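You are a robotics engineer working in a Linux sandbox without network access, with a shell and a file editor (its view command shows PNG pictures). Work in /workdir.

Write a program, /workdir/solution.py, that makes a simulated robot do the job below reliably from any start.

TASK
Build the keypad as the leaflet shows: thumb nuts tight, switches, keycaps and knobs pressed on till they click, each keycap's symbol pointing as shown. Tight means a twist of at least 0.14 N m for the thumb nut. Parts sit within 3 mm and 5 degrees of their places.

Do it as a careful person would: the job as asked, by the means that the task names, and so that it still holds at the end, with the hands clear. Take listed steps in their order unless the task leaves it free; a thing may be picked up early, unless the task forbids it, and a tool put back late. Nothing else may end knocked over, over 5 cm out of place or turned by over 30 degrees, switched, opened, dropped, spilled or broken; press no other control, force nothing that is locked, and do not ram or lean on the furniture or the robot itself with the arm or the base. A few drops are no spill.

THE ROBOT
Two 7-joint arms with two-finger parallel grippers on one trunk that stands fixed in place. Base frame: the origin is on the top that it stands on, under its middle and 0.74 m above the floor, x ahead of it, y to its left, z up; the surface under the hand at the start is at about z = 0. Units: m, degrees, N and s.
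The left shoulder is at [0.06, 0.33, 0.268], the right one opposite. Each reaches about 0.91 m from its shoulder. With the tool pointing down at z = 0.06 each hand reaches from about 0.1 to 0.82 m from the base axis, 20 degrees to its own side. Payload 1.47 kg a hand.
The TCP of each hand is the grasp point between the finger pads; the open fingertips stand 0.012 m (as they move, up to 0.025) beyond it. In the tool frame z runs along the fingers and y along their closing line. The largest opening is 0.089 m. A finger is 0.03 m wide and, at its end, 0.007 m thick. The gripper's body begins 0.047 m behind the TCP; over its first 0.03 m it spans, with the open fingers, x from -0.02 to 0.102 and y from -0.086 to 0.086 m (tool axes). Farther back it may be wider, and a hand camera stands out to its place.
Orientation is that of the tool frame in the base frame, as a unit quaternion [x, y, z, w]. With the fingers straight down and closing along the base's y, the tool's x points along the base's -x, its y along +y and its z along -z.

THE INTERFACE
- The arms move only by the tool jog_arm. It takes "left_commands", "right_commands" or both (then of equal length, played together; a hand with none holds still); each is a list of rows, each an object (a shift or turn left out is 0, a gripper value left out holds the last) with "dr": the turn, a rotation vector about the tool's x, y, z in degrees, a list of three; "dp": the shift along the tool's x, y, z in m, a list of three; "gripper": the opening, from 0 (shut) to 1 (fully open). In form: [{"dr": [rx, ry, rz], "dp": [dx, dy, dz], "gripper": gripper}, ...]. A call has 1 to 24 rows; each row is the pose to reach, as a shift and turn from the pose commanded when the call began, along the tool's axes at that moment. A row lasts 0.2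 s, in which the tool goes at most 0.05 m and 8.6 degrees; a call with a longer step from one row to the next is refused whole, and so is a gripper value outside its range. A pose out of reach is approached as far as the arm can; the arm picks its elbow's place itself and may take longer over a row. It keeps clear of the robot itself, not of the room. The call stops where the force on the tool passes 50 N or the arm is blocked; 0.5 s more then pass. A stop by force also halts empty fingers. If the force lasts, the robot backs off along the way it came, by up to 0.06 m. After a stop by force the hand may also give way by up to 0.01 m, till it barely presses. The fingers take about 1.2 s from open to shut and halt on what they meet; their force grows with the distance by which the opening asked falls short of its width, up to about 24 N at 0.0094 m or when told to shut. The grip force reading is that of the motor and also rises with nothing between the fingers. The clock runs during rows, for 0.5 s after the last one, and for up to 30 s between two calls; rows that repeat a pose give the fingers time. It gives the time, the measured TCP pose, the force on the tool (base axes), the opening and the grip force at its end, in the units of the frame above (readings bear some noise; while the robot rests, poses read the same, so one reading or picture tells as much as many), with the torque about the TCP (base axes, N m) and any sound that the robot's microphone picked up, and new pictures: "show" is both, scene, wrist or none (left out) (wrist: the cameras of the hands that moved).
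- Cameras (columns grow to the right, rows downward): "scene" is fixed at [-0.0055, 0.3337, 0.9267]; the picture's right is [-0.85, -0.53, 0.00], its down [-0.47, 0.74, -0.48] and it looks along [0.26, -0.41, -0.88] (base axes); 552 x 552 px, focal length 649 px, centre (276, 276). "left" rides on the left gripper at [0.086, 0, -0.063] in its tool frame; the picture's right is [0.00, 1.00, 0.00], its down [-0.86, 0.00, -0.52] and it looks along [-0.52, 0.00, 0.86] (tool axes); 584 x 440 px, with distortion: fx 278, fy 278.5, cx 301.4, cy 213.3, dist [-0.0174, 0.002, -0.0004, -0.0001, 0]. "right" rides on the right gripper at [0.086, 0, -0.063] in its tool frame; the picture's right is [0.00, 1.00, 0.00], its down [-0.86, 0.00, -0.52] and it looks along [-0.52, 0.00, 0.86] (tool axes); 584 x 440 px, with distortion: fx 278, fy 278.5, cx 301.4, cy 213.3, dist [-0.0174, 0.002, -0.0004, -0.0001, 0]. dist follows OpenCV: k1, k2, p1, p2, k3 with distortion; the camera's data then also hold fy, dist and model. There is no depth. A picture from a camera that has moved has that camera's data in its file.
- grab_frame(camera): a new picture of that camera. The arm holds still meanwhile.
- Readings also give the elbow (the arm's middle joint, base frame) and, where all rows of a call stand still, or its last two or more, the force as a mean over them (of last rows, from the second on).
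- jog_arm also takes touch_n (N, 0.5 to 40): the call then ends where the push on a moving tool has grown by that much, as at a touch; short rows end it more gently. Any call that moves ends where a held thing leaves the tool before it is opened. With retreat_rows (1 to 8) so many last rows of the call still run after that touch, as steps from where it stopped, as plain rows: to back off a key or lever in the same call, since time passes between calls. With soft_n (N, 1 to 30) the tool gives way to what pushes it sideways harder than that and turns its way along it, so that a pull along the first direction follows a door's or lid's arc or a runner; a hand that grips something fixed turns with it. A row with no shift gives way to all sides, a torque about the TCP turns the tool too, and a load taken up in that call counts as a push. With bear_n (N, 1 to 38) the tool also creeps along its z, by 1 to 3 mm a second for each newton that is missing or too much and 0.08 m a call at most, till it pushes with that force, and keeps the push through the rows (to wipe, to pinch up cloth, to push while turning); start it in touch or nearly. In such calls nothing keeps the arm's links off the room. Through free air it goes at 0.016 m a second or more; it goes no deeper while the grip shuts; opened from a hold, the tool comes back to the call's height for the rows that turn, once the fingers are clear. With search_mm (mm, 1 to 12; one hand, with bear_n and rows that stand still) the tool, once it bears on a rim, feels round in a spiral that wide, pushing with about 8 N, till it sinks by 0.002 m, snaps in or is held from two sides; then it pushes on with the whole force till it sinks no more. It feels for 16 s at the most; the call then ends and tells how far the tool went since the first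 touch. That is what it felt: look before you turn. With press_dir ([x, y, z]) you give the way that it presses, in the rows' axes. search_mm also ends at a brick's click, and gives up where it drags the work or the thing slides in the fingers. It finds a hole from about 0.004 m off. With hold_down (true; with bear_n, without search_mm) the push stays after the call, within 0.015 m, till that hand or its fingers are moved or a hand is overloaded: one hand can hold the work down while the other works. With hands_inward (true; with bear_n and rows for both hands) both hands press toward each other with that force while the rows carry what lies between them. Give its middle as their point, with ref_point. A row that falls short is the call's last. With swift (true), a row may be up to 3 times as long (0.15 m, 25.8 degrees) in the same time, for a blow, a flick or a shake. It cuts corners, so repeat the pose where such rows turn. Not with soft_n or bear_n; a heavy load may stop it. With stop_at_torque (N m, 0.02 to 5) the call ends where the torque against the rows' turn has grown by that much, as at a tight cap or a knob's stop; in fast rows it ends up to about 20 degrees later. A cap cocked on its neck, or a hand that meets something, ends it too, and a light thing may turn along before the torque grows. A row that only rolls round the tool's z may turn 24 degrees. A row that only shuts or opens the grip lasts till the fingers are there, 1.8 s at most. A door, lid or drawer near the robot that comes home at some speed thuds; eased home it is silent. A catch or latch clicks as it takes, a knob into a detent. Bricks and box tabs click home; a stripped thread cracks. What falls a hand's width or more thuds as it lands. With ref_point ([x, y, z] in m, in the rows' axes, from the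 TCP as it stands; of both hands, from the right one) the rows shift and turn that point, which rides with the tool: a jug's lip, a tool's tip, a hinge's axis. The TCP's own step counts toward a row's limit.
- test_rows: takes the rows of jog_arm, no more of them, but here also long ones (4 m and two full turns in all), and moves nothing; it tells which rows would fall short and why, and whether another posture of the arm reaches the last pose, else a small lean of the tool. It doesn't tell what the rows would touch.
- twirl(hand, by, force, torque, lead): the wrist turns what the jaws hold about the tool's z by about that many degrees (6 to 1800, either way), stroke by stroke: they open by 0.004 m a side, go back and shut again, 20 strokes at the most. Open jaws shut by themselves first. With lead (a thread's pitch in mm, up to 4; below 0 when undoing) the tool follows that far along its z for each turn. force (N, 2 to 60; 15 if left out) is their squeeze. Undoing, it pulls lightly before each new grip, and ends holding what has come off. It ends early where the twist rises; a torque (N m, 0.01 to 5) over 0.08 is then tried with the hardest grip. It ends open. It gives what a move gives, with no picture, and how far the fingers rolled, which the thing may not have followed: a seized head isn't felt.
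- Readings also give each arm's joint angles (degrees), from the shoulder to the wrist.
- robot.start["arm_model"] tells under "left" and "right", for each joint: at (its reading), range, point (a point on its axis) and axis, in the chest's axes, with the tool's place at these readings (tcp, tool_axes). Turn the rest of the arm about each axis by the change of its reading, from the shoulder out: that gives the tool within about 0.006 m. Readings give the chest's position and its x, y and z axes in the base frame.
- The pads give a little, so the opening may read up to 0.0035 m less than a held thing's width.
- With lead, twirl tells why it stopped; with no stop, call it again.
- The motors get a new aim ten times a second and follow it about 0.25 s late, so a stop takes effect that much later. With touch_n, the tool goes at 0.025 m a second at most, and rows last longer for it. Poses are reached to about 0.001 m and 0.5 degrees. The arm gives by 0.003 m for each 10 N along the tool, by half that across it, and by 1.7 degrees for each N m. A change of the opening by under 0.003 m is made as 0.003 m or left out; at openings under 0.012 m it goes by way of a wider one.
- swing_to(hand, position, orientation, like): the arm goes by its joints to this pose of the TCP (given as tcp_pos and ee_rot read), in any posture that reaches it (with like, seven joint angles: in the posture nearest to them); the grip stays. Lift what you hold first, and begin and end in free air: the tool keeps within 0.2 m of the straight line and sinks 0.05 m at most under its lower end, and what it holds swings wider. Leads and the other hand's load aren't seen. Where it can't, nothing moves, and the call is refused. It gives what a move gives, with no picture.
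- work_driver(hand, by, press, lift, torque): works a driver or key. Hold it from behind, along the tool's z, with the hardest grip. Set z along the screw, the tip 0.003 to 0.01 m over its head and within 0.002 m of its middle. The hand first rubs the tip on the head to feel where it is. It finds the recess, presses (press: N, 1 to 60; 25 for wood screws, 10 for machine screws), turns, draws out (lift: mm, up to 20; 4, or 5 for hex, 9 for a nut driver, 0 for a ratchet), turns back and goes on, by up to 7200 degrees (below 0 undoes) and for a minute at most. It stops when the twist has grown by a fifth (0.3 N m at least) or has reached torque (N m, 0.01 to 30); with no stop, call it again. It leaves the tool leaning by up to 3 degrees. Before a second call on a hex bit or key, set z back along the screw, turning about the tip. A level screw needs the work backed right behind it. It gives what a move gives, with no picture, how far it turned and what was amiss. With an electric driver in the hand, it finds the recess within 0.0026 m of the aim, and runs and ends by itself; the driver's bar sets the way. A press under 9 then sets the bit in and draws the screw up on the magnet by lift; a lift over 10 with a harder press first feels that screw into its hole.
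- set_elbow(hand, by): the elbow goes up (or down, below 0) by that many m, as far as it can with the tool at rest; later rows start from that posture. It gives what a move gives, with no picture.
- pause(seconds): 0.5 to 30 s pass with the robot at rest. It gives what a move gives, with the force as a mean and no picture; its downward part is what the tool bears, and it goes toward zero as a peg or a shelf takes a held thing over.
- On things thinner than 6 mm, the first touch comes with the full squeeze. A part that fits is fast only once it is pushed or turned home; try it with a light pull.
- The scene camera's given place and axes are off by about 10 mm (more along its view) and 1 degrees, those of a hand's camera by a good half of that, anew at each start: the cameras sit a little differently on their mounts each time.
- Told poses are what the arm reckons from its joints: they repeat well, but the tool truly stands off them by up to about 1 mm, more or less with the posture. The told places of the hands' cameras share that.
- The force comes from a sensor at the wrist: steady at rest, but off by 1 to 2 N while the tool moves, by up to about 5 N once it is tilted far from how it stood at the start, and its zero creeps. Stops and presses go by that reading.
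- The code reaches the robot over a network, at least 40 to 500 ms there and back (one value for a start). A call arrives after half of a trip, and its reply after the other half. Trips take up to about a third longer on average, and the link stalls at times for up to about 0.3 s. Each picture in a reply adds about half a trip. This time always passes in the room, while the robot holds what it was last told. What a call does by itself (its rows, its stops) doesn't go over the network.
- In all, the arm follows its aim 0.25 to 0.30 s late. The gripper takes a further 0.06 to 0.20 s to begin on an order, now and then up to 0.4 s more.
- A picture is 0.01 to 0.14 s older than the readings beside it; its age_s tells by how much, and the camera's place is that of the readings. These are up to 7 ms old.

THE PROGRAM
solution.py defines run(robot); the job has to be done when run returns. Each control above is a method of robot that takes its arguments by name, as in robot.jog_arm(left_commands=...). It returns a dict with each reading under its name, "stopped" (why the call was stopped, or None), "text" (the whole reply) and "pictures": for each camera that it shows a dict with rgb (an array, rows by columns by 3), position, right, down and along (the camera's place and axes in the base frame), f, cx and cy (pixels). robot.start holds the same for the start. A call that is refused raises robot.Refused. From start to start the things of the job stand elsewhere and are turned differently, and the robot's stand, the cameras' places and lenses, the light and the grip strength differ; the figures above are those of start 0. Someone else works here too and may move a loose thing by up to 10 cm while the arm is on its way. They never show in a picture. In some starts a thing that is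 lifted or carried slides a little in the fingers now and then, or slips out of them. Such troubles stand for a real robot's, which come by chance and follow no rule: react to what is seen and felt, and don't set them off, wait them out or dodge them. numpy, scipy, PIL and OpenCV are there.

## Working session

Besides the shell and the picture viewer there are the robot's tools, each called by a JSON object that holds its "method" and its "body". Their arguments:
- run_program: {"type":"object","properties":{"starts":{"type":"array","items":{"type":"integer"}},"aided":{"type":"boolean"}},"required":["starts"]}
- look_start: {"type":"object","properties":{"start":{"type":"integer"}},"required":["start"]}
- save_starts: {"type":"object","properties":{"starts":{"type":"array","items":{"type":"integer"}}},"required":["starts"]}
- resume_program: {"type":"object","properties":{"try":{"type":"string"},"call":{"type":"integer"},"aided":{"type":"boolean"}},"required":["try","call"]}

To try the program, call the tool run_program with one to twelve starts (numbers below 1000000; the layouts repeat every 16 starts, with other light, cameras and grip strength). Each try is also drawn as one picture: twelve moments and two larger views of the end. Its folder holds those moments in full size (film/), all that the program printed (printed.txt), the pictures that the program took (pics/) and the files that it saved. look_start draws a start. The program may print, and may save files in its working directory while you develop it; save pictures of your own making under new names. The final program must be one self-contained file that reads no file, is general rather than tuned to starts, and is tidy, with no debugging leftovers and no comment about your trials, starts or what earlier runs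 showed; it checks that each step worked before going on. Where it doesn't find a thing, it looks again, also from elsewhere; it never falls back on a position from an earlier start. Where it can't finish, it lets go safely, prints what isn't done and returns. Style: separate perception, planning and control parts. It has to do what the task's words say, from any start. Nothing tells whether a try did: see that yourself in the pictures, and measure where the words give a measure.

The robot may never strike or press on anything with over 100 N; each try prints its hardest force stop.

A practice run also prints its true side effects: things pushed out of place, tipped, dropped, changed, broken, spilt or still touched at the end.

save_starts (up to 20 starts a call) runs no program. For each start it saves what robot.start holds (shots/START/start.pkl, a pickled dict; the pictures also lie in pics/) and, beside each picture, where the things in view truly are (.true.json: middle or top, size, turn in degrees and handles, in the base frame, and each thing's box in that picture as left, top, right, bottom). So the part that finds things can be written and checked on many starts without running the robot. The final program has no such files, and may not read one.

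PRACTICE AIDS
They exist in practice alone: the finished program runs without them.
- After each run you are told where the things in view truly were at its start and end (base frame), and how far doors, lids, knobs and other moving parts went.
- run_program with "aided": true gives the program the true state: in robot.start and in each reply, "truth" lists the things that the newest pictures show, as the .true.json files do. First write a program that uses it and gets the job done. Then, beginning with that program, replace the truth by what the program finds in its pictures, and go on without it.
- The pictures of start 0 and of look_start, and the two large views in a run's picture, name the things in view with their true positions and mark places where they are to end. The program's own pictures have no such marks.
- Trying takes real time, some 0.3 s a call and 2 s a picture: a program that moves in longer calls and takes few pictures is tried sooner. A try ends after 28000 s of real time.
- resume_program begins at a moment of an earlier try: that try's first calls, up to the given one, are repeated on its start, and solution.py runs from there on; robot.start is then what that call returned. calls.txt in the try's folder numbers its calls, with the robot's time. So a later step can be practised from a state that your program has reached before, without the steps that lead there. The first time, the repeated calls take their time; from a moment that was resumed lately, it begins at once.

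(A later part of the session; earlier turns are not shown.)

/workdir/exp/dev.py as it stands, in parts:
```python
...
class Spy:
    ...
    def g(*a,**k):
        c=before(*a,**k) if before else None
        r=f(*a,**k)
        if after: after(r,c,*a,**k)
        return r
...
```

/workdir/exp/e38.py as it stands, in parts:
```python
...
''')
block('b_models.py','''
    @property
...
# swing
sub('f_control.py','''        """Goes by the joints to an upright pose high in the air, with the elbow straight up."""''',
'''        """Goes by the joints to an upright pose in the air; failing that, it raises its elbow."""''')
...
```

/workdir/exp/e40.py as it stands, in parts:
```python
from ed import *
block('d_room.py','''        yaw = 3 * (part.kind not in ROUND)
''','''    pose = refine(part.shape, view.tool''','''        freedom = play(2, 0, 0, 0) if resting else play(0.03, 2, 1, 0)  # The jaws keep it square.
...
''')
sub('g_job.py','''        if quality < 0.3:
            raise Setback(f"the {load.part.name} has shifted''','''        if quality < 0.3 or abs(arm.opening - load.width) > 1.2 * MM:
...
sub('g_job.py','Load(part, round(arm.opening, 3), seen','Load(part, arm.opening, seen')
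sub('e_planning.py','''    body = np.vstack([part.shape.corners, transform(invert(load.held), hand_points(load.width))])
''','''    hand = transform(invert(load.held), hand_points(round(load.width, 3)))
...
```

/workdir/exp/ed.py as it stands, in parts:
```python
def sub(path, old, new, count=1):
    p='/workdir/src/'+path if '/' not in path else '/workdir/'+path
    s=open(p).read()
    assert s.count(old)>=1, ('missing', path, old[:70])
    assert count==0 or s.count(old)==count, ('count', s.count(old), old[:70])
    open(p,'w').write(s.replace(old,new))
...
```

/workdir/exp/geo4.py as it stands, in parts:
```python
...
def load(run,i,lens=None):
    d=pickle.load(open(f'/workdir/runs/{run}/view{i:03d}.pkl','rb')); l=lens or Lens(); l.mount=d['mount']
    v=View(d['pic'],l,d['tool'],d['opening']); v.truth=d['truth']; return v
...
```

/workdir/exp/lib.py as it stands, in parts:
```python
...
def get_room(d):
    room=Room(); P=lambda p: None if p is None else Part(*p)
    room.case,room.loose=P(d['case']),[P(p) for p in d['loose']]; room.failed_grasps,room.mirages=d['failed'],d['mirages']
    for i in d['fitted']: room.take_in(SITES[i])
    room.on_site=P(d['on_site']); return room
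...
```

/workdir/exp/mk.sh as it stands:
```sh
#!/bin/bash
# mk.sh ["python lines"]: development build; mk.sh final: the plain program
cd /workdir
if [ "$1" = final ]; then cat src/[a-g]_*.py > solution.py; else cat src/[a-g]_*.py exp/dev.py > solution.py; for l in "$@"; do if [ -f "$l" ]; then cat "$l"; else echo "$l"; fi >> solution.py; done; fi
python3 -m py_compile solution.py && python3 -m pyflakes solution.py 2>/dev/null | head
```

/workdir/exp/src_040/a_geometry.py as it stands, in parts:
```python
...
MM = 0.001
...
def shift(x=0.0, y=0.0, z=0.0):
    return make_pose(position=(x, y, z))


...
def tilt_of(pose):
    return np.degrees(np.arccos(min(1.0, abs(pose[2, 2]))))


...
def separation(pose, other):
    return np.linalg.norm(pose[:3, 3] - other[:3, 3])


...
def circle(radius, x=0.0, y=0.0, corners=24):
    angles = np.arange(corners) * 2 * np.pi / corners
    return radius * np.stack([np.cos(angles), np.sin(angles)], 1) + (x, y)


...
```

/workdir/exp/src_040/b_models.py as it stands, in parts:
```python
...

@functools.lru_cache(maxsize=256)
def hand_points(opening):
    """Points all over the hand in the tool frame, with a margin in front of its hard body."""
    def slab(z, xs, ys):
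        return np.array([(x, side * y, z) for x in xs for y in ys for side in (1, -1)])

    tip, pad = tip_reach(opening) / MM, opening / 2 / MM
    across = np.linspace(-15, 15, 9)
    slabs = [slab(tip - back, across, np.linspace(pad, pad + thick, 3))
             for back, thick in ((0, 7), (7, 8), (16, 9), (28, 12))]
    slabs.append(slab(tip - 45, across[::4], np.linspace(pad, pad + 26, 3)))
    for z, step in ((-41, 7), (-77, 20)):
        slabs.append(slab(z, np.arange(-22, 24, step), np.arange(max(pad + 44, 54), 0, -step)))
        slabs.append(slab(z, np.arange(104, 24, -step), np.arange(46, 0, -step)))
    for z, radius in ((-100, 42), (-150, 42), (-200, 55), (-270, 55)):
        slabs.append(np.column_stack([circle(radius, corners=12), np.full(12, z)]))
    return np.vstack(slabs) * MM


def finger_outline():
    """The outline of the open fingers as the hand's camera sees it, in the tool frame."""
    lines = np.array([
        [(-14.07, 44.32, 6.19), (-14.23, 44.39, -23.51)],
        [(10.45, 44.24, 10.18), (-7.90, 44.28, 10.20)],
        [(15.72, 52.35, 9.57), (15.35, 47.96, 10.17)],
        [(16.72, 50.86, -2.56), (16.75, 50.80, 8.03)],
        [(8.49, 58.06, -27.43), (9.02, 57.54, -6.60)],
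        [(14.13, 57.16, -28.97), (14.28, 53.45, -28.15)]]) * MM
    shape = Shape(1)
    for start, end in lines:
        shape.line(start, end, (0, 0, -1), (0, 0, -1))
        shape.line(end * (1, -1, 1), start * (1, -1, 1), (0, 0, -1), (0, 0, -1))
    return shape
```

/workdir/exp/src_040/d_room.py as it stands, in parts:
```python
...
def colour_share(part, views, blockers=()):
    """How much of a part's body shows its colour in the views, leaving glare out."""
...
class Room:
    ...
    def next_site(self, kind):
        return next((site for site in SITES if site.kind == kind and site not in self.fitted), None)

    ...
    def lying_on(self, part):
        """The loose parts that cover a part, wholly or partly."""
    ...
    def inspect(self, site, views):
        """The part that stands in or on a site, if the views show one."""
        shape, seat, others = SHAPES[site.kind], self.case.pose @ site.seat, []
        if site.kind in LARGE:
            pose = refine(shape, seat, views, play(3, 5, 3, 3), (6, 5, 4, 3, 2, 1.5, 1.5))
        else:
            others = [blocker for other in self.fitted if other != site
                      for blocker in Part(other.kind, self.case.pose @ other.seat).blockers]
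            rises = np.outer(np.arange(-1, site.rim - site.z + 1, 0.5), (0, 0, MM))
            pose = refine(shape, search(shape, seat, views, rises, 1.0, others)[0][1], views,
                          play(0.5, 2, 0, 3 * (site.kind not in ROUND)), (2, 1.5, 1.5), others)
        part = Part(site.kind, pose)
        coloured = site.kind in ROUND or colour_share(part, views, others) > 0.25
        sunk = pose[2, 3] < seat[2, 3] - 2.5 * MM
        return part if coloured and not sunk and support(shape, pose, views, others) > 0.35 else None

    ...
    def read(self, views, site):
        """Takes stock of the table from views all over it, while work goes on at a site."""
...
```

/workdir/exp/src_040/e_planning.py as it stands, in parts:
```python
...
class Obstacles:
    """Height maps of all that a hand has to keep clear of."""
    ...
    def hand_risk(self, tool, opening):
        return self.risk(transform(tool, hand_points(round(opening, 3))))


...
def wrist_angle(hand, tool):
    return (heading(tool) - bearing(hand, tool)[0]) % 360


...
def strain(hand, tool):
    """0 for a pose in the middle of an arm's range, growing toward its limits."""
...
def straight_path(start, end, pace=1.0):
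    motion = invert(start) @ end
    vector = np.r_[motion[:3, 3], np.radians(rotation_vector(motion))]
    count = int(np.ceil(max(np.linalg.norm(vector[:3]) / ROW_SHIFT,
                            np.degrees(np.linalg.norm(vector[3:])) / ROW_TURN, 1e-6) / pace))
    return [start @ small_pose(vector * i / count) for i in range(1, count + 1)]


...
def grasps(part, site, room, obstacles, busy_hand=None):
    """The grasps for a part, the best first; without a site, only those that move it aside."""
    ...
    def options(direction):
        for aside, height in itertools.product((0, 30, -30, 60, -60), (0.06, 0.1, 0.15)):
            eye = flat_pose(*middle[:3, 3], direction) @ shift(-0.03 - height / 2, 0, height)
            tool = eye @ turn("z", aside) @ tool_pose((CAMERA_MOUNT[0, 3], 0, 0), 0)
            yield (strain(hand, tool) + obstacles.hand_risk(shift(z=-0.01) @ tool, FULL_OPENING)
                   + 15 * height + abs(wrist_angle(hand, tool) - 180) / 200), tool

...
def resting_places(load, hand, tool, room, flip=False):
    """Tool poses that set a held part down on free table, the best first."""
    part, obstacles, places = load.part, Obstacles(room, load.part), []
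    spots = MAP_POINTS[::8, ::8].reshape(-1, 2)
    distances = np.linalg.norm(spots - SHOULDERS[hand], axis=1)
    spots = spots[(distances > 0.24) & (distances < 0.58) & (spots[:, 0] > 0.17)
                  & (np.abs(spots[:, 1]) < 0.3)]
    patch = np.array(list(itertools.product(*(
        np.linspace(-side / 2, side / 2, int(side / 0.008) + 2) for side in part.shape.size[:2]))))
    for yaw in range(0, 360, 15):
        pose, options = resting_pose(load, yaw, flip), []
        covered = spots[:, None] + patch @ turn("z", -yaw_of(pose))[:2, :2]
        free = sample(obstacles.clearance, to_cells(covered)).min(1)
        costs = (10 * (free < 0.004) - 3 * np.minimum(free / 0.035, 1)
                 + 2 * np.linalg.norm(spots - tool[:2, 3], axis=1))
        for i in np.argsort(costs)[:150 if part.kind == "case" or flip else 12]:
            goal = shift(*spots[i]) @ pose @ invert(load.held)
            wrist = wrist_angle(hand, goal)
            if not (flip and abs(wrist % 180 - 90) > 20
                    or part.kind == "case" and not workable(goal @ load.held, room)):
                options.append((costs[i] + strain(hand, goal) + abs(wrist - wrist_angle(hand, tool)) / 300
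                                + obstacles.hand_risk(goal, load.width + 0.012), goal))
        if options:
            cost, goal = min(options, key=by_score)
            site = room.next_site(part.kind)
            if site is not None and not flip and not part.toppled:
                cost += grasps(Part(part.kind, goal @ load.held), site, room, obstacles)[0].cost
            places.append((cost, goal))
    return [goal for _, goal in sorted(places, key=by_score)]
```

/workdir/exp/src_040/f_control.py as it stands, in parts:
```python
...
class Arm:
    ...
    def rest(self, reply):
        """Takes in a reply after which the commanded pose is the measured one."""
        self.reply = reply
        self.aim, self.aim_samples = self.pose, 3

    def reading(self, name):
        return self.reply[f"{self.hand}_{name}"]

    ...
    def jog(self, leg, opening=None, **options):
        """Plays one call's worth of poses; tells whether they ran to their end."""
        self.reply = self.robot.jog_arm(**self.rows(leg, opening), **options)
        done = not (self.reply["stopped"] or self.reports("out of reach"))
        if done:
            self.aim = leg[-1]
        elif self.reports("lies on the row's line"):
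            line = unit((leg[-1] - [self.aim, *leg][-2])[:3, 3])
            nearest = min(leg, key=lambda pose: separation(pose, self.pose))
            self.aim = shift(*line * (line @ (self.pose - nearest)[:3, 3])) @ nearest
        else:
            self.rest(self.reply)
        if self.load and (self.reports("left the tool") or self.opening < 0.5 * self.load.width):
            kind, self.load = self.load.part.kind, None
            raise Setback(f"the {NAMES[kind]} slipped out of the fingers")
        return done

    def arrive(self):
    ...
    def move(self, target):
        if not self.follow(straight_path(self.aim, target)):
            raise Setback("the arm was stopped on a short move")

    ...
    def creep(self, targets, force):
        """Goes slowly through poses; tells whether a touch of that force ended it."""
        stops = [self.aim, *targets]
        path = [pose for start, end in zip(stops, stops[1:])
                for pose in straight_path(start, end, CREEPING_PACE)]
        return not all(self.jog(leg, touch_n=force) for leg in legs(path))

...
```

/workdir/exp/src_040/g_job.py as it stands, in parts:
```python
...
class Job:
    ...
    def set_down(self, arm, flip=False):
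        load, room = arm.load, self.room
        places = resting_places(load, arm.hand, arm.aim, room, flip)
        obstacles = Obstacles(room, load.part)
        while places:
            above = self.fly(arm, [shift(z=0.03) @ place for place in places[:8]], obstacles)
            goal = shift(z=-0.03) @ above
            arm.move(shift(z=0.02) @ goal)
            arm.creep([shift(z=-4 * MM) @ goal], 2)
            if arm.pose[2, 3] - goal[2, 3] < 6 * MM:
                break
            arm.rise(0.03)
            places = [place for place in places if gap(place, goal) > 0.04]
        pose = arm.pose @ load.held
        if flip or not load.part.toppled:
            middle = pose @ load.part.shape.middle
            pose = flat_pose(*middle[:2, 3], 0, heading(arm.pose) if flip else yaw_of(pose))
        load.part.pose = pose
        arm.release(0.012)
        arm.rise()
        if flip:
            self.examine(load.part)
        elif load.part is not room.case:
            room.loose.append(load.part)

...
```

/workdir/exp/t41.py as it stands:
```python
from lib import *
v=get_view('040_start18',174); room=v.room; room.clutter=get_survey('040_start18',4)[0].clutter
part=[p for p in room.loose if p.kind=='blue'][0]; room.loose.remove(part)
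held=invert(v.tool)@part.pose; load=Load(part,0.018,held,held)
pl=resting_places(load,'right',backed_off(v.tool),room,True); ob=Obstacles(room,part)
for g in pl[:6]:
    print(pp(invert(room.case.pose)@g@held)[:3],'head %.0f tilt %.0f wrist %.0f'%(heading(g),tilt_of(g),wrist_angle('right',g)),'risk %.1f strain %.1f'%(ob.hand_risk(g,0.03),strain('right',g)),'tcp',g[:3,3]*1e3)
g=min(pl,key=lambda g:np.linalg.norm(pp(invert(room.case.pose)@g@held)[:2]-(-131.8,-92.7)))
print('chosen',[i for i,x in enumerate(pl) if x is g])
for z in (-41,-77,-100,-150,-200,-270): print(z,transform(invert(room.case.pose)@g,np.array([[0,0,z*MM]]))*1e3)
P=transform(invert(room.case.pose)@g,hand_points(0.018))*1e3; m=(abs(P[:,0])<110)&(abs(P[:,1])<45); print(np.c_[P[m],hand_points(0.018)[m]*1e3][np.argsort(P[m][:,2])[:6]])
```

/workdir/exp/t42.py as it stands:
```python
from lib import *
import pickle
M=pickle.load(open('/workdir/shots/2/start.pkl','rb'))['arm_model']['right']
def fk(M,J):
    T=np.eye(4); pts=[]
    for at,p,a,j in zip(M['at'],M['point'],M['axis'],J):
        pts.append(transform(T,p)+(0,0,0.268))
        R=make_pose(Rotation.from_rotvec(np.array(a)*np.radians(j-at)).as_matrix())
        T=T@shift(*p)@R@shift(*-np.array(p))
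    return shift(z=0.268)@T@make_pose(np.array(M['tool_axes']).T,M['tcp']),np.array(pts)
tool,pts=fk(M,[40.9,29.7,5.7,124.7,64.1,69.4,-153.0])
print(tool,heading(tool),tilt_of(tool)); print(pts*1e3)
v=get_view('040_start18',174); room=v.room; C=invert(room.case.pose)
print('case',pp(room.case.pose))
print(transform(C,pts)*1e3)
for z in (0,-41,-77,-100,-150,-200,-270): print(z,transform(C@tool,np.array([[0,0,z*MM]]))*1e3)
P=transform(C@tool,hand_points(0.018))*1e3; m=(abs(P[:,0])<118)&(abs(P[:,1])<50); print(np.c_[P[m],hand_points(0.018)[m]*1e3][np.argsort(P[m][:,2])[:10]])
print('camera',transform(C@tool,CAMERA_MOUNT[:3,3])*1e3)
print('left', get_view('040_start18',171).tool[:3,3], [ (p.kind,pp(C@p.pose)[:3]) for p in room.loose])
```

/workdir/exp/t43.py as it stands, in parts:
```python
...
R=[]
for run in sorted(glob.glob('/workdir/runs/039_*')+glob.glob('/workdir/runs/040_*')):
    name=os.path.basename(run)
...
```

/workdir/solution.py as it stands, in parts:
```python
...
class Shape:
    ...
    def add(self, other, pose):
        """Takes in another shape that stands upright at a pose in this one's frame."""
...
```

```bash
cd /workdir/exp && python3 - <<'E'
import pickle
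R=pickle.load(open('t43.pkl','rb'))
for r in R:
    if r[2]==0 and r[4]>0.05: print(r)
E
cat ../src/d_detection.py
```

```text
('039_start23', 97, 0, np.float64(0.35283447694659503), np.float64(0.07407407407407407), np.float64(5.4447509936577685))
('039_start23', 102, 0, np.float64(0.30061270622420444), np.float64(0.06666666666666667), np.float64(5.607389028052547))
('040_start18', 78, 0, np.float64(0.34144195914452796), np.float64(0.06666666666666667), np.float64(5.359886425751182))
('040_start20', 70, 0, np.float64(0.1660359208570523), np.float64(0.35555555555555557), np.float64(5.498644305868779))
('040_start20', 75, 0, np.float64(0.42154891673929473), np.float64(0.7), np.float64(6.580194463517954))
('040_start20', 75, 0, np.float64(0.2172736011296196), np.float64(0.28888888888888886), np.float64(5.1166566749992235))
('040_start24', 86, 0, np.float64(0.22447514341791444), np.float64(0.26666666666666666), np.float64(4.960266346152615))
('040_start24', 91, 0, np.float64(0.33245402603570295), np.float64(0.0851063829787234), np.float64(6.472674268096598))
('040_start24', 91, 0, np.float64(0.21872664096603778), np.float64(0.06944444444444445), np.float64(4.511784727090473))
('040_start25', 75, 0, np.float64(0.396910799685986), np.float64(0.36363636363636365), np.float64(6.327980703729575))
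('040_start25', 91, 0, np.float64(0.1889314062575076), np.float64(0.05555555555555555), np.float64(3.9710237992894095))
('040_start25', 99, 0, np.float64(0.20705037066484608), np.float64(0.05555555555555555), np.float64(4.105249778693216))
('040_start31', 75, 0, np.float64(0.39172655365479586), np.float64(0.1111111111111111), np.float64(5.594135892003138))
('040_start31', 104, 0, np.float64(0.22151660451177999), np.float64(0.17647058823529413), np.float64(6.424067658473798))


# ==========================================================================
# Perception: finding the parts on the table
# ==========================================================================

CELL = 0.0015
MAP_X, MAP_Y = np.arange(-0.12, 0.62, CELL), np.arange(-0.55, 0.55, CELL)
MAP_POINTS = np.stack(np.meshgrid(MAP_X, MAP_Y), -1)
MAP_SIZE = MAP_POINTS.shape[:2]


def to_cells(points):
    return (points[..., :2] - MAP_POINTS[0, 0]) / CELL


def to_tints(rgb):
    logs = np.log(np.float32(rgb) + 3)
    return np.stack([logs[..., 0] - logs[..., 1], logs[..., 2] - logs[..., 1], logs.mean(-1)], -1)


def likeness(tints, name):
    """From 0 to 1, how much the tints are like the colour of that name."""
    tint = np.float32(TINTS[name])
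    vivid = np.hypot(*tint[:2])
    spread = np.float32([0.08 + 0.12 * vivid, 0.08 + 0.14 * vivid, min(0.17 + vivid, 0.5)])
    offset = tints - tint
    if vivid < 0.1:
        offset[..., 2] *= np.where(offset[..., 2] * tint[2] > 0, 0.3, 1)
    return np.exp(-0.5 * np.sum((offset / spread) ** 2, -1))


def find_grey(views):
    """The mat's tint in one camera: the commonest nearly neutral colour ahead of the robot."""
    points = np.array(list(itertools.product(np.arange(0.1, 0.42, 0.008),
                                             np.arange(-0.3, 0.3, 0.008), [0])))
    tints = np.vstack([to_tints(sample(view.rgb, view.project(points[view.sees(points)])))
                       for view in views])
    grey = np.zeros(3)
    for radius in (0.25, 0.18, 0.12, 0.08, 0.08):
        grey = np.median(tints[np.linalg.norm(tints[:, :2] - grey[:2], axis=1) < radius], 0)
    return grey


def tint_picture(view):
    """A picture's tints against the mat, with its exposure levelled by the bare table."""
    if view.tints is None:
        tints = to_tints(cv2.GaussianBlur(np.float32(view.rgb), (0, 0), 0.8)) - np.float32(view.lens.grey)
        few = tints[::6, ::6][view.clear_pixels()[::6, ::6] > 0]
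        table = np.maximum(*(likeness(few * (1, 1, 0.25), name) for name in ("mat", "wood"))) > 0.5
        tints[..., 2] -= np.median(few[table, 2]) if table.sum() > 300 else 0
        view.tints = tints
    return view.tints


def fuse(views, z, blockers, measure):
    """Lays the views on the map at a height; gives the mean of a measure and where it is known.

    The measure takes a view and the pixel of each cell, and returns a stack of maps.
    """
    points = np.dstack([MAP_POINTS[::4, ::4], np.full(MAP_POINTS[::4, ::4].shape[:2], z)])
    coarse = np.float32(to_cells(MAP_POINTS) / 4)
    total, mean = np.zeros(MAP_SIZE, np.float32), 0
    for view in views:
        steepness = (view.eye[2] - z) / np.linalg.norm(points - view.eye, axis=-1)
        layers = np.dstack([view.project(points), np.where(steepness > 0.5, steepness ** 3, 0)])
        layers = cv2.remap(np.float32(layers), coarse, None, cv2.INTER_LINEAR, None,
                           cv2.BORDER_REPLICATE)
        pixels = np.ascontiguousarray(layers[..., :2])
        weight = layers[..., 2] * cv2.remap(view.clear_pixels(blockers), pixels, None,
                                            cv2.INTER_NEAREST)
        mean, total = mean + weight[..., None] * measure(view, pixels), total + weight
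    return mean / (total[..., None] + 0.05), total > 0


def colour_measure(*names):
    def measure(view, pixels):
        tints = tint_picture(view)[::2, ::2]
        return np.dstack([cv2.remap(likeness(tints, name), pixels / 2, None, cv2.INTER_LINEAR)
                          for name in names])
    return measure


def edge_measure(view, pixels):
    flat = cv2.remap(view.lifted, pixels, None, cv2.INTER_LINEAR)
    return direction_field(*gradients(flat, 0.5), 2 * View.EDGE_FLOOR)


def kernel_offsets(reach):
    count = int(reach / CELL) + 1
    return np.stack(np.mgrid[-count:count + 1, -count:count + 1][::-1], -1) * CELL


def correlate(image, kernel):
    return cv2.filter2D(np.ascontiguousarray(image), -1, kernel, borderType=cv2.BORDER_CONSTANT)


def patch_score(colour_map, size, yaw):
    """How well the colour fills a rectangle at each cell, and stays out of its border."""
    offsets = kernel_offsets(np.hypot(*size[:2]) / 2 + 0.012) @ turn("z", yaw)[:2, :2]
    outside = np.max(np.abs(offsets) - np.array(size[:2]) / 2, -1)
    inner, border = outside < -1.5 * MM, (outside > 3 * MM) & (outside < 9 * MM)
    return correlate(colour_map, inner / inner.sum() - 1.2 * border / border.sum())


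def rim_score(edge_map, radius, yaw):
    """How well edges run round each cell in a circle (yaw None) or a square."""
    offsets = kernel_offsets(1.5 * radius + 0.003)
    angle, distance = np.arctan2(offsets[..., 1], offsets[..., 0]), np.linalg.norm(offsets, axis=-1)
    normal = angle if yaw is None else angle - wrap(angle - np.radians(yaw), np.pi / 2)
    near = np.exp(-0.5 * ((distance * np.cos(angle - normal) - radius) / MM) ** 2)
    halves = []
    for start in np.radians(range(0, 360, 90)) + np.radians(yaw or 0):
        half = near * (np.cos(angle - start) > 0)
        halves.append(correlate(edge_map[..., 0], half * np.cos(2 * normal) / half.sum())
                      + correlate(edge_map[..., 1], half * np.sin(2 * normal) / half.sum()))
    return np.min(halves, 0)


def peaks(scores, spacing, count, least):
    """The highest, well parted cells of a stack of maps, as (score, x, y, index of the map)."""
    best, found = np.max(scores, 0), []
    while len(found) < count and best.max() > least:
        row, column = np.unravel_index(best.argmax(), best.shape)
        index = np.argmax([score[row, column] for score in scores])
        found.append((best[row, column], MAP_X[column], MAP_Y[row], index))
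        cv2.circle(best, (int(column), int(row)), int(spacing / CELL), 0, -1)
    return found


def best_views(views, shape, pose, count):
    """The views that show the most of a shape, and the largest."""
    corners = transform(pose, shape.corners[::3])
    merits = [view.sees(corners).mean() ** 2 / np.linalg.norm(view.eye - pose[:3, 3]) ** 2
              for view in views]
    return [views[i] for i in np.argsort(merits)[::-1][:count] if merits[i] > 0.15 * max(merits)]


def silhouette(view, name):
    """A view that shows nothing but where one colour lies."""
    mask = 255 * np.minimum(3 * likeness(tint_picture(view), name), 1)
    return View(dict(view.picture, rgb=mask[..., None].repeat(3, 2)), view.lens, view.tool,
                view.opening)


def stripe_side(pose, views):
    """The case's pose, turned so that the orange stripe is on its front."""
    def redness(side):
        points = transform(side, np.array(list(itertools.product(
            np.arange(-60, 61, 8), [-31], np.arange(3, 18, 1.0)))) * MM)
        values = []
        for view in views:
            if transform(invert(side), view.eye)[1] < -0.06 and view.sees(points).mean() > 0.5:
                tints = sample(tint_picture(view), view.project(points)).reshape(-1, 15, 3)
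                values.append(np.median(tints[..., 0], 0).max() - TINTS["case"][0])
        return max(values, default=0.3)
    return max((pose, pose @ turn("z", 180)), key=redness)


def find_large(kind, views, blockers=(), believable=lambda pose: True, floor=0.0):
    """The best match for a large part that lies, flat or not, near a height: (support, pose)."""
    shape, fits, yaws = SHAPES[kind], [(0.0, None)], np.arange(0, 180, 5)
    slab = Shape(4)
    slab.body(rectangle(*shape.size[:2] / 2 / MM), 0, 2, foot=0, sides=0)
    colour_map = fuse(views, floor + 0.014, () if floor else blockers, colour_measure(kind))[0][..., 0]
    scores = [patch_score(colour_map, shape.size, yaw) for yaw in yaws]
    for _, x, y, index in peaks(scores, max(0.4 * shape.size[0], 0.05), 7, 0.1):
        flat = flat_pose(x, y, floor, yaws[index])
        near = best_views(views, shape, flat, 6)
        nearby = [search(shape, flat @ turn("z", yaw), near, grid(12, 2), 1.5, blockers)[0]
                  for yaw in range(-9, 10, 3)]
        guesses = [(pose, play(z=0.3), 0.08) for pose in (flat, max(nearby, key=by_score)[1])]
        if kind != "case":
            raised = refine(slab, flat @ shift(z=0.012), [silhouette(view, kind) for view in near],
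                            play(z=20, tilt=20), (14, 12, 10, 8, 6, 4, 3), blockers)
            raised = raised @ shift(z=0.002 - shape.solids[0].high[0, 2])
            guesses += [(flat_pose(*raised[:3, 3], yaw_of(raised)), play(z=5), 0.05),
                        (raised, play(z=5, tilt=5), 0)]
        for (pose, freedom, bonus), flip in itertools.product(guesses, (0, 180)):
            pose = refine(shape, pose @ turn("z", flip), near, freedom, (6, 5, 4, 3, 2, 1.5, 1.5),
                          blockers)
            if transform(pose, shape.corners)[:, 2].min() > -4 * MM and believable(pose @ shape.middle):
                fits.append((support(shape, pose, near, blockers) * (1 + bonus), pose))
        if max(fit[0] for fit in fits) > 0.65:
            break
    return max(fits, key=by_score)


def settle(pose):
    """A level part's pose, and its play in height: hardly any if it lies on the table."""
    return (shift(z=-pose[2, 3]) @ pose, 0.05) if abs(pose[2, 3]) < 2.5 * MM else (pose, 1.0)


def read_symbol(kind, pose, views, blockers=()):
    """The four ways that a keycap may face as (how well its symbol matches, pose), best first."""
    steps, moves = np.arange(-5.5, 5.6, 0.5), grid(1.5, 0.5)
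    face = np.array(list(itertools.product(steps, steps)))
    ink = np.tanh([cv2.pointPolygonTest(np.float32(SYMBOLS[kind]), point, True) * 2 for point in face])
    ink *= -1 if kind in DARK_SYMBOLS else 1
    points, matches = transform(pose, lift_ring(face, CAP_HEIGHT)), np.zeros((4, len(moves)))
    for view in views:
        seen = view.sees(points, blockers)
        if seen.mean() > 0.6:
            light = sample(view.lifted, view.project(points[seen] + moves[:, None])).mean(-1)
            inks = [np.rot90(ink.reshape(len(steps), -1), turns).ravel()[seen] for turns in range(4)]
            matches += np.corrcoef(inks, light + 1e-3 * ink[seen])[:4, 4:] / len(views)
    return sorted(((match.max(), shift(*moves[match.argmax()]) @ pose @ turn("z", 90 * turns))
                   for turns, match in enumerate(matches)), key=by_score, reverse=True)


def fit_upright(kind, guess, views, reach, blockers=()):
    """Fits a small part that stands upright within reach (mm) of a guess: (support, pose)."""
    shape = SHAPES["cap" if kind in CAP_COLOURS else kind]
    guess, rise = settle(guess)
    freedom = play(5, rise, 0, 0 if kind in ROUND else 20)
    guesses = [search(shape, guess @ turn("z", yaw), views, grid(reach, 1), 1.0, blockers)[0]
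               for yaw in ([0] if kind in ROUND else range(-45, 45, 15))]
    pose = refine(shape, max(guesses, key=by_score)[1], views, freedom,
                  (2, 1.5, 1.5), blockers)
    if kind in CAP_COLOURS:
        pose = refine(SHAPES[kind], read_symbol(kind, pose, views, blockers)[0][1], views, freedom,
                      (2, 1.5, 1.5), blockers)
    return support(SHAPES[kind], pose, views, blockers), pose


def rim_scores(edge_map):
    """For each kind of small part, its rim's score maps and the yaws that they stand for."""
    yaws = range(0, 90, 15)
    caps = [rim_score(edge_map, 0.008, yaw) for yaw in yaws], yaws
    return {"nut": ([rim_score(edge_map, 0.0106, None)], [0]),
            "knob": ([rim_score(edge_map, 0.0097, None)], [0]),
            "switch": ([rim_score(edge_map, 0.007, yaw) for yaw in yaws], yaws),
            **{colour: caps for colour in CAP_COLOURS}}


def find_small(views, blockers):
    """The small parts that stand upright on the table, as (kind, pose)."""
    colours = fuse(views, 0.010, blockers, colour_measure(*SMALL))[0]
    rims = rim_scores(fuse(views, 0.0115, blockers, edge_measure)[0])
    fits = []
    for layer, kind in enumerate(SMALL):
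        colour = np.sqrt(cv2.GaussianBlur(colours[..., layer], (0, 0), 2.5))
        scores, yaws = rims[kind]
        for score, x, y, index in peaks([rim * colour for rim in scores], 0.012,
                                        2 + 2 * COUNTS[kind], 0.06):
            guess = flat_pose(x, y, 0, yaws[index])
            near = best_views(views, SHAPES[kind], guess, 4)
            quality, pose = fit_upright(kind, guess, near, 2, blockers)
            if quality > 0.42:
                fits.append((quality ** 2 * np.sqrt(score), kind, pose))
    found = []
    for _, kind, pose in sorted(fits, key=by_score, reverse=True):
        room = sum(other == kind for other, _ in found) < COUNTS[kind]
        if room and all(gap(pose, other) > 0.013 for _, other in found):
            found.append((kind, pose))
    return found


def fit_tumbled(kind, middle, views, reach, blockers=()):
    """Fits a small part that lies any way up with its middle near a point: (support, pose).

    Under a low point lies the table, so that each way of resting has its own height.
    """
    shape = SHAPES["cap" if kind in CAP_COLOURS else kind]
    on_table, guesses = middle[2] < 0.015, []
    for tilt in RESTING_TILTS.get(kind, RESTING_TILTS["cap"]):
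        level, rest = tilt in (0, 180), turn("x", tilt) @ invert(shape.middle)
        z = -transform(rest, shape.corners)[:, 2].min() if on_table else middle[2]
        moves = grid(reach, reach / 4, 0) if on_table else grid(reach, reach / 3, reach)
        ways = [way for yaw in range(0, 360 if not level else 1 if kind in ROUND else 90, 15)
                for way in search(shape, flat_pose(*middle[:2], z, yaw) @ rest, views, moves, 1.5,
                                  blockers)]
        guesses += sorted(ways, key=by_score, reverse=True)[:4]
    fits = []
    for _, guess in guesses:
        for freedom in (play(5, 0.1, 0.5, 15), play(5, 3, 10, 15)):
            pose = refine(shape, guess, views, freedom, (4, 3, 2, 1.5, 1.5), blockers)
            fits.append((support(shape, pose, views, blockers) - 0.2 * freedom[3], pose))
    return max(fits, key=by_score)


def find_fallen(kind, views, blockers, levels):
    """Fits (support, pose) of a small part in any way of lying, at the likeliest places.

    The levels pair heights with masks of where to search there.
    """
    places = []
    for z, mask in levels:
        colour = fuse(views, z, blockers if z < 0.015 else (), colour_measure(kind))[0][..., 0]
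        score = patch_score(colour, (0.015, 0.015), 0) * mask
        places += [np.array([x, y, z]) for _, x, y, _ in peaks([score], 0.015, 4, 0.08)]
    return [fit_tumbled(kind, place, best_views(views, SHAPES[kind], shift(*place), 4), 6, blockers)
            for place in places]


def table_measure(view, pixels):
    """Where a view shows the mat or bare wood, and where the mat alone."""
    tints, wood = tint_picture(view), np.float32(TINTS["wood"][:2])
    woodiness = np.clip(tints[..., :2] @ wood / (wood @ wood), 0, 1.15)
    table = ((np.linalg.norm(tints[..., :2] - woodiness[..., None] * wood, axis=-1) < 0.12)
             & (tints[..., 2] > -0.6) & (tints[..., 2] < 0.25 + 0.5 * woodiness))
    printed = cv2.morphologyEx(tints[..., 2], cv2.MORPH_BLACKHAT, np.ones((9, 9))) > 0.18
    table &= (cv2.dilate(np.uint8(printed), np.ones((13, 13))) == 0) | (woodiness > 0.6)
    return cv2.remap(np.float32(np.dstack([table, table & (woodiness < 0.25)])), pixels, None,
                     cv2.INTER_LINEAR)


def disc(diameter):
    return cv2.getStructuringElement(cv2.MORPH_ELLIPSE, (int(diameter / CELL) | 1,) * 2)


def footprint(solid, pose):
    return cv2.convexHull(np.int32(np.round(to_cells(transform(pose, solid.corners)))))


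def find_clutter(views, blockers):
    """A map of how high unknown things may stand: no steeper than a heap on what they cover."""
    shares = fuse(views, 0, blockers, table_measure)[0]
    mat = cv2.morphologyEx(np.uint8(shares[..., 1] > 0.5), cv2.MORPH_OPEN, disc(0.012))
    on_mat = cv2.morphologyEx(mat, cv2.MORPH_CLOSE, disc(0.04)) > 0
    covered = np.zeros(MAP_SIZE, np.uint8)
    for solid, pose in blockers:
        cv2.fillConvexPoly(covered, footprint(solid, pose), 1)
    bare = (np.where(on_mat, shares[..., 1], shares[..., 0]) > 0.55) | cv2.dilate(covered, disc(0.025))
    bare = cv2.morphologyEx(bare, cv2.MORPH_CLOSE, disc(0.008))
    bare = cv2.morphologyEx(bare, cv2.MORPH_OPEN, disc(0.02))
    _, labels, sizes, _ = cv2.connectedComponentsWithStats(bare)
    clutter = np.uint8(labels != 1 + sizes[1:, cv2.CC_STAT_AREA].argmax())
    depth = cv2.distanceTransform(clutter, cv2.DIST_L2, 5) * CELL
    return clutter * np.minimum(0.008 + 1.8 * depth, 0.25)
```

```bash
cd /workdir/exp && cat ed.py && cat > e50.py <<'E'
from ed import *
sub('b_models.py','''    for z, step in ((-41, 7), (-77, 20)):''','''    for z, step in ((-41, 7), (-59, 20), (-77, 20)):''')
sub('b_models.py','''    for z, radius in ((-100, 42), (-150, 42), (-200, 55), (-270, 55)):
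        slabs.append(np.column_stack([circle(radius, corners=12), np.full(12, z)]))
''','''    for z in range(-95, -300, -20):
        slabs.append(np.column_stack([circle(60, corners=18), np.full(18, z)]))
''')
sub('e_planning.py','''                options.append((costs[i] + strain(hand, goal) + abs(wrist - wrist_angle(hand, tool)) / 300
                                + obstacles.hand_risk(goal, load.width + 0.012), goal))
''','''                risk = obstacles.hand_risk(shift(z=-0.02) @ goal, load.width + 0.012)
                roll = abs(wrist - wrist_angle(hand, tool))
                options.append((costs[i] + strain(hand, goal) + risk + roll / 300, goal))
''')
sub('g_job.py','''            arm.move(shift(z=0.02) @ goal)
            arm.creep([shift(z=-4 * MM) @ goal], 2)
''','''            arm.creep([shift(z=-4 * MM) @ goal], 2)
''')
sub('d_room.py','colour_share(part, views, others) > 0.25','colour_share(part, views, others) > 0.15')
sub('f_control.py','''            self.rest(self.reply)
            if separation(self.aim, target) > 0.015 or not self.jog(straight_path(self.aim, target)):
                break
''','''            self.rest(self.reply)
            blocked = np.linalg.norm(self.reading("wrist_force")) > 12
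            if (blocked or separation(self.aim, target) > 0.015
                    or not self.jog(straight_path(self.aim, target))):
                break
''')
E
python3 e50.py && python3 t41.py && python3 t42.py | tail -13
```

```text
def sub(path, old, new, count=1):
    p='/workdir/src/'+path if '/' not in path else '/workdir/'+path
    s=open(p).read()
    assert s.count(old)>=1, ('missing', path, old[:70])
    assert count==0 or s.count(old)==count, ('count', s.count(old), old[:70])
    open(p,'w').write(s.replace(old,new))
def block(path, start, end, new):
    p='/workdir/src/'+path if '/' not in path else '/workdir/'+path
    s=open(p).read(); assert s.count(start)==1,('start',s.count(start),start); i=s.index(start); j=s.index(end,i+len(start)) if end else len(s)
    open(p,'w').write(s[:i]+new+s[j:])
[-132.16  -91.04   10.54] head 180 tilt 64 wrist 105 risk 0.0 strain 0.0 tcp [173.47  98.28  26.13]
[-85.48 -92.63  10.54] head 165 tilt 64 wrist 92 risk 0.0 strain 0.1 tcp [174.17  55.06  26.13]
[-167.36  -67.69   10.54] head 0 tilt 64 wrist 289 risk 0.0 strain 0.9 tcp [222.53 133.72  26.13]
[-38.71 -93.9   10.54] head 150 tilt 64 wrist 79 risk 0.0 strain 0.2 tcp [176.09  11.51  26.13]
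[-189.6   -55.     10.54] head -15 tilt 64 wrist 275 risk 0.0 strain 0.8 tcp [233.83 152.94  26.13]
[-129.77   66.43   10.54] head 135 tilt 64 wrist 77 risk 0.0 strain 0.9 tcp [335.09 111.3   26.13]
chosen [0]
-41 [[-134.36 -141.37   44.46]]
-77 [[-135.58 -173.7    60.24]]
-100 [[-136.36 -194.36   70.32]]
-150 [[-138.06 -239.27   92.24]]
-200 [[-139.75 -284.18  114.16]]
-270 [[-142.12 -347.05  144.85]]
[]
-270 [[  4.45 121.89 172.78]]
[[ -64.88   13.2    40.1   -60.      0.    -95.  ]
 [ -48.34    0.9    43.17  -56.38  -20.52  -95.  ]
 [ -83.11   22.71   43.47  -56.38   20.52  -95.  ]
 [ -55.34   28.27   49.14  -60.      0.   -115.  ]
 [ -89.38  -48.57   49.46  -22.    -12.    -41.  ]
 [ -95.31  -44.85   49.51  -22.     -5.    -41.  ]
 [-103.78  -39.54   49.59  -22.      5.    -41.  ]
 [-109.71  -35.82   49.64  -22.     12.    -41.  ]
 [-115.64  -32.1    49.69  -22.     19.    -41.  ]
 [ -38.81   15.97   52.22  -56.38  -20.52 -115.  ]]
camera [-114.42  -67.39  155.81]
left [0.19 0.01 0.06] [('knob', array([ 49.58, -79.35,   0.37])), ('knob', array([142.04,  60.17,   0.38])), ('purple', array([220.8 ,  23.35,   0.35])), ('blue', array([-120.27,  -85.92,   11.28]))]
```

```bash
cd /workdir/exp && cat > t44.py <<'E'
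from lib import *
import os,re
new=hand_points
src=open('src_040/b_models.py').read(); i=src.index('@functools.lru_cache'); exec(src[i:src.index('def finger_outline')]); old=hand_points
for run in sorted(glob.glob('/workdir/runs/039_*')+glob.glob('/workdir/runs/040_*')):
    d=pickle.load(open(run+'/survey1.pkl','rb')); room=get_room(d['room']); room.clutter=d['clutter']; out=[]
    for p in room.loose:
        if room.lying_on(p): continue
        ob=Obstacles(room,p); c=[]
        for hand_points in (old,new):
            t=time.time(); g=grasps(p,room.next_site(p.kind),room,ob)[0]; c.append((round(g.cost,1),g.purpose,round(tilt_of(g.tool)),round(time.time()-t,2)))
        if abs(c[0][0]-c[1][0])>0.3: out.append((p.kind,c))
    print(os.path.basename(run),out,c)
E
python3 t44.py
```

```text
039_start17 [] [(np.float64(0.4), 'fit', 0, 0.1), (np.float64(0.4), 'fit', 0, 0.12)]
039_start21 [] [(np.float64(0.4), 'fit', 0, 0.15), (np.float64(0.4), 'fit', 0, 0.14)]
039_start22 [] [(np.float64(0.4), 'fit', 0, 0.09), (np.float64(0.4), 'fit', 0, 0.09)]
039_start23 [] [(np.float64(0.4), 'fit', 0, 0.21), (np.float64(0.4), 'fit', 0, 0.21)]
039_start26 [] [(np.float64(0.5), 'fit', 0, 0.13), (np.float64(0.5), 'fit', 0, 0.19)]
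039_start28 [] [(np.float64(0.4), 'fit', 0, 0.21), (np.float64(0.4), 'fit', 0, 0.22)]
039_start29 [] [(np.float64(0.5), 'fit', 0, 0.12), (np.float64(0.5), 'fit', 0, 0.16)]
039_start32 [] [(np.float64(0.5), 'fit', 0, 0.19), (np.float64(0.5), 'fit', 0, 0.17)]
040_start18 [] [(np.float64(0.5), 'fit', 0, 0.09), (np.float64(0.5), 'fit', 0, 0.14)]
040_start19 [] [(np.float64(0.4), 'fit', 0, 0.19), (np.float64(0.4), 'fit', 0, 0.19)]
040_start20 [] [(np.float64(6.3), 'move', 36, 0.2), (np.float64(6.3), 'move', 36, 0.18)]
040_start24 [] [(np.float64(0.4), 'fit', 0, 0.18), (np.float64(0.4), 'fit', 0, 0.18)]
040_start25 [] [(np.float64(6.3), 'move', 36, 0.14), (np.float64(6.3), 'move', 36, 0.09)]
040_start27 [] [(np.float64(0.4), 'fit', 0, 0.1), (np.float64(0.4), 'fit', 0, 0.18)]
040_start30 [] [(np.float64(0.4), 'fit', 0, 0.09), (np.float64(0.4), 'fit', 0, 0.11)]
040_start31 [] [(np.float64(0.5), 'fit', 0, 0.19), (np.float64(0.5), 'fit', 0, 0.2)]
```

```bash
cd /workdir && exp/mk.sh final; awk 'length>100{print FILENAME":"FNR": "length": "$0}' src/*.py; python3 - <<'E'
import ast,re
s=open('/workdir/solution.py').read(); t=ast.parse(s)
names=set()
for n in ast.walk(t):
    if isinstance(n,(ast.FunctionDef,ast.ClassDef)): names.add(n.name)
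for n in t.body:
    if isinstance(n,ast.Assign):
        for x in ast.walk(n):
            if isinstance(x,ast.Name) and isinstance(x.ctx,ast.Store): names.add(x.id)
for n in ast.walk(t):
    if isinstance(n,ast.Attribute) and isinstance(n.ctx,ast.Store): names.add(n.attr)
print([n for n in sorted(names) if len(re.findall(r'\b'+n+r'\b',s))<2])
for f in ast.walk(t):
    if isinstance(f,ast.FunctionDef):
        used={x.id for x in ast.walk(f) if isinstance(x,ast.Name) and isinstance(x.ctx,ast.Load)}
        st={x.id for x in ast.walk(f) if isinstance(x,ast.Name) and isinstance(x.ctx,ast.Store)}|{a.arg for a in f.args.args}
        u=st-used-{'_','self'}
        if u: print(f.name,u)
        for a,d in zip(f.args.args[::-1],f.args.defaults[::-1]): pass
E
```

```text
src/c_views.py:10: 101:     padded = np.resize(flat, (-(-len(flat) // 1024) * 1024, 2)) if len(flat) else np.zeros((1024, 2))
src/d_detection.py:48: 106:         tints = to_tints(cv2.GaussianBlur(np.float32(view.rgb), (0, 0), 0.8)) - np.float32(view.lens.grey)
src/d_detection.py:165: 103:     colour_map = fuse(views, floor + 0.014, () if floor else blockers, colour_measure(kind))[0][..., 0]
src/d_detection.py:182: 104:             if transform(pose, shape.corners)[:, 2].min() > -4 * MM and believable(pose @ shape.middle):
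src/d_detection.py:198: 103:     ink = np.tanh([cv2.pointPolygonTest(np.float32(SYMBOLS[kind]), point, True) * 2 for point in face])
src/d_detection.py:205: 101:             inks = [np.rot90(ink.reshape(len(steps), -1), turns).ravel()[seen] for turns in range(4)]
src/d_detection.py:324: 103:     bare = (np.where(on_mat, shares[..., 1], shares[..., 0]) > 0.55) | cv2.dilate(covered, disc(0.025))
src/d_room.py:50: 105:                                                blockers)[0][1], [view], freedom, (2, 1.5, 1.5), blockers)
src/d_room.py:126: 101:         return sum(kind == sought and gap(pose, place) < 0.008 for sought, place in self.mirages) < 2
src/d_room.py:209: 101:         return part if coloured and not sunk and support(shape, pose, views, others) > 0.35 else None
src/e_planning.py:46: 101:         self.maps = np.dstack([known, cv2.dilate(known, disc(0.003)), cv2.dilate(known, disc(0.009)),
src/e_planning.py:57: 101:         return (10 * (hit > 0) + 6 * (graze > 0) + 20 * np.mean(depths[:, 1] > 0) + 1.2 * (close > 0)
src/e_planning.py:180: 101:     return frame @ tool_pose((x, y, middle), yaw, pitch) @ shift(-aside, 0, depth - tip_reach(width))
src/e_planning.py:268: 101:     """A tool pose that follows a part's middle from an old pose to a new one, and keeps its lean."""
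src/f_control.py:107: 103:         """Lets a lagging arm catch up, and makes up for what it is off; tells whether it got there."""
src/f_control.py:207: 101:         self.rest(self.robot.twirl(hand=self.hand, by=float(degrees), torque=torque, lead=NUT_PITCH))
src/g_job.py:39: 101:         """Takes a hand to the first of the poses that is in reach, if need be in a fresh posture."""
src/g_job.py:93: 101:         """Looks at a small part from three sides; if it is really there, it joins the loose ones."""
src/g_job.py:141: 103:                 onward += routes(arm.hand, above, backed_off(goal), arm.outline, obstacles)[0] + [goal]
src/g_job.py:273: 103:             return shift(*aside * self.room.case.pose[:3, 1]) @ self.goal(site, spin, arm.load.held, z)
src/g_job.py:298: 103:             above, below = (self.goal(site, spin, arm.load.held, z) @ flat_pose(x * MM, y * MM, 0, yaw)
[]
```

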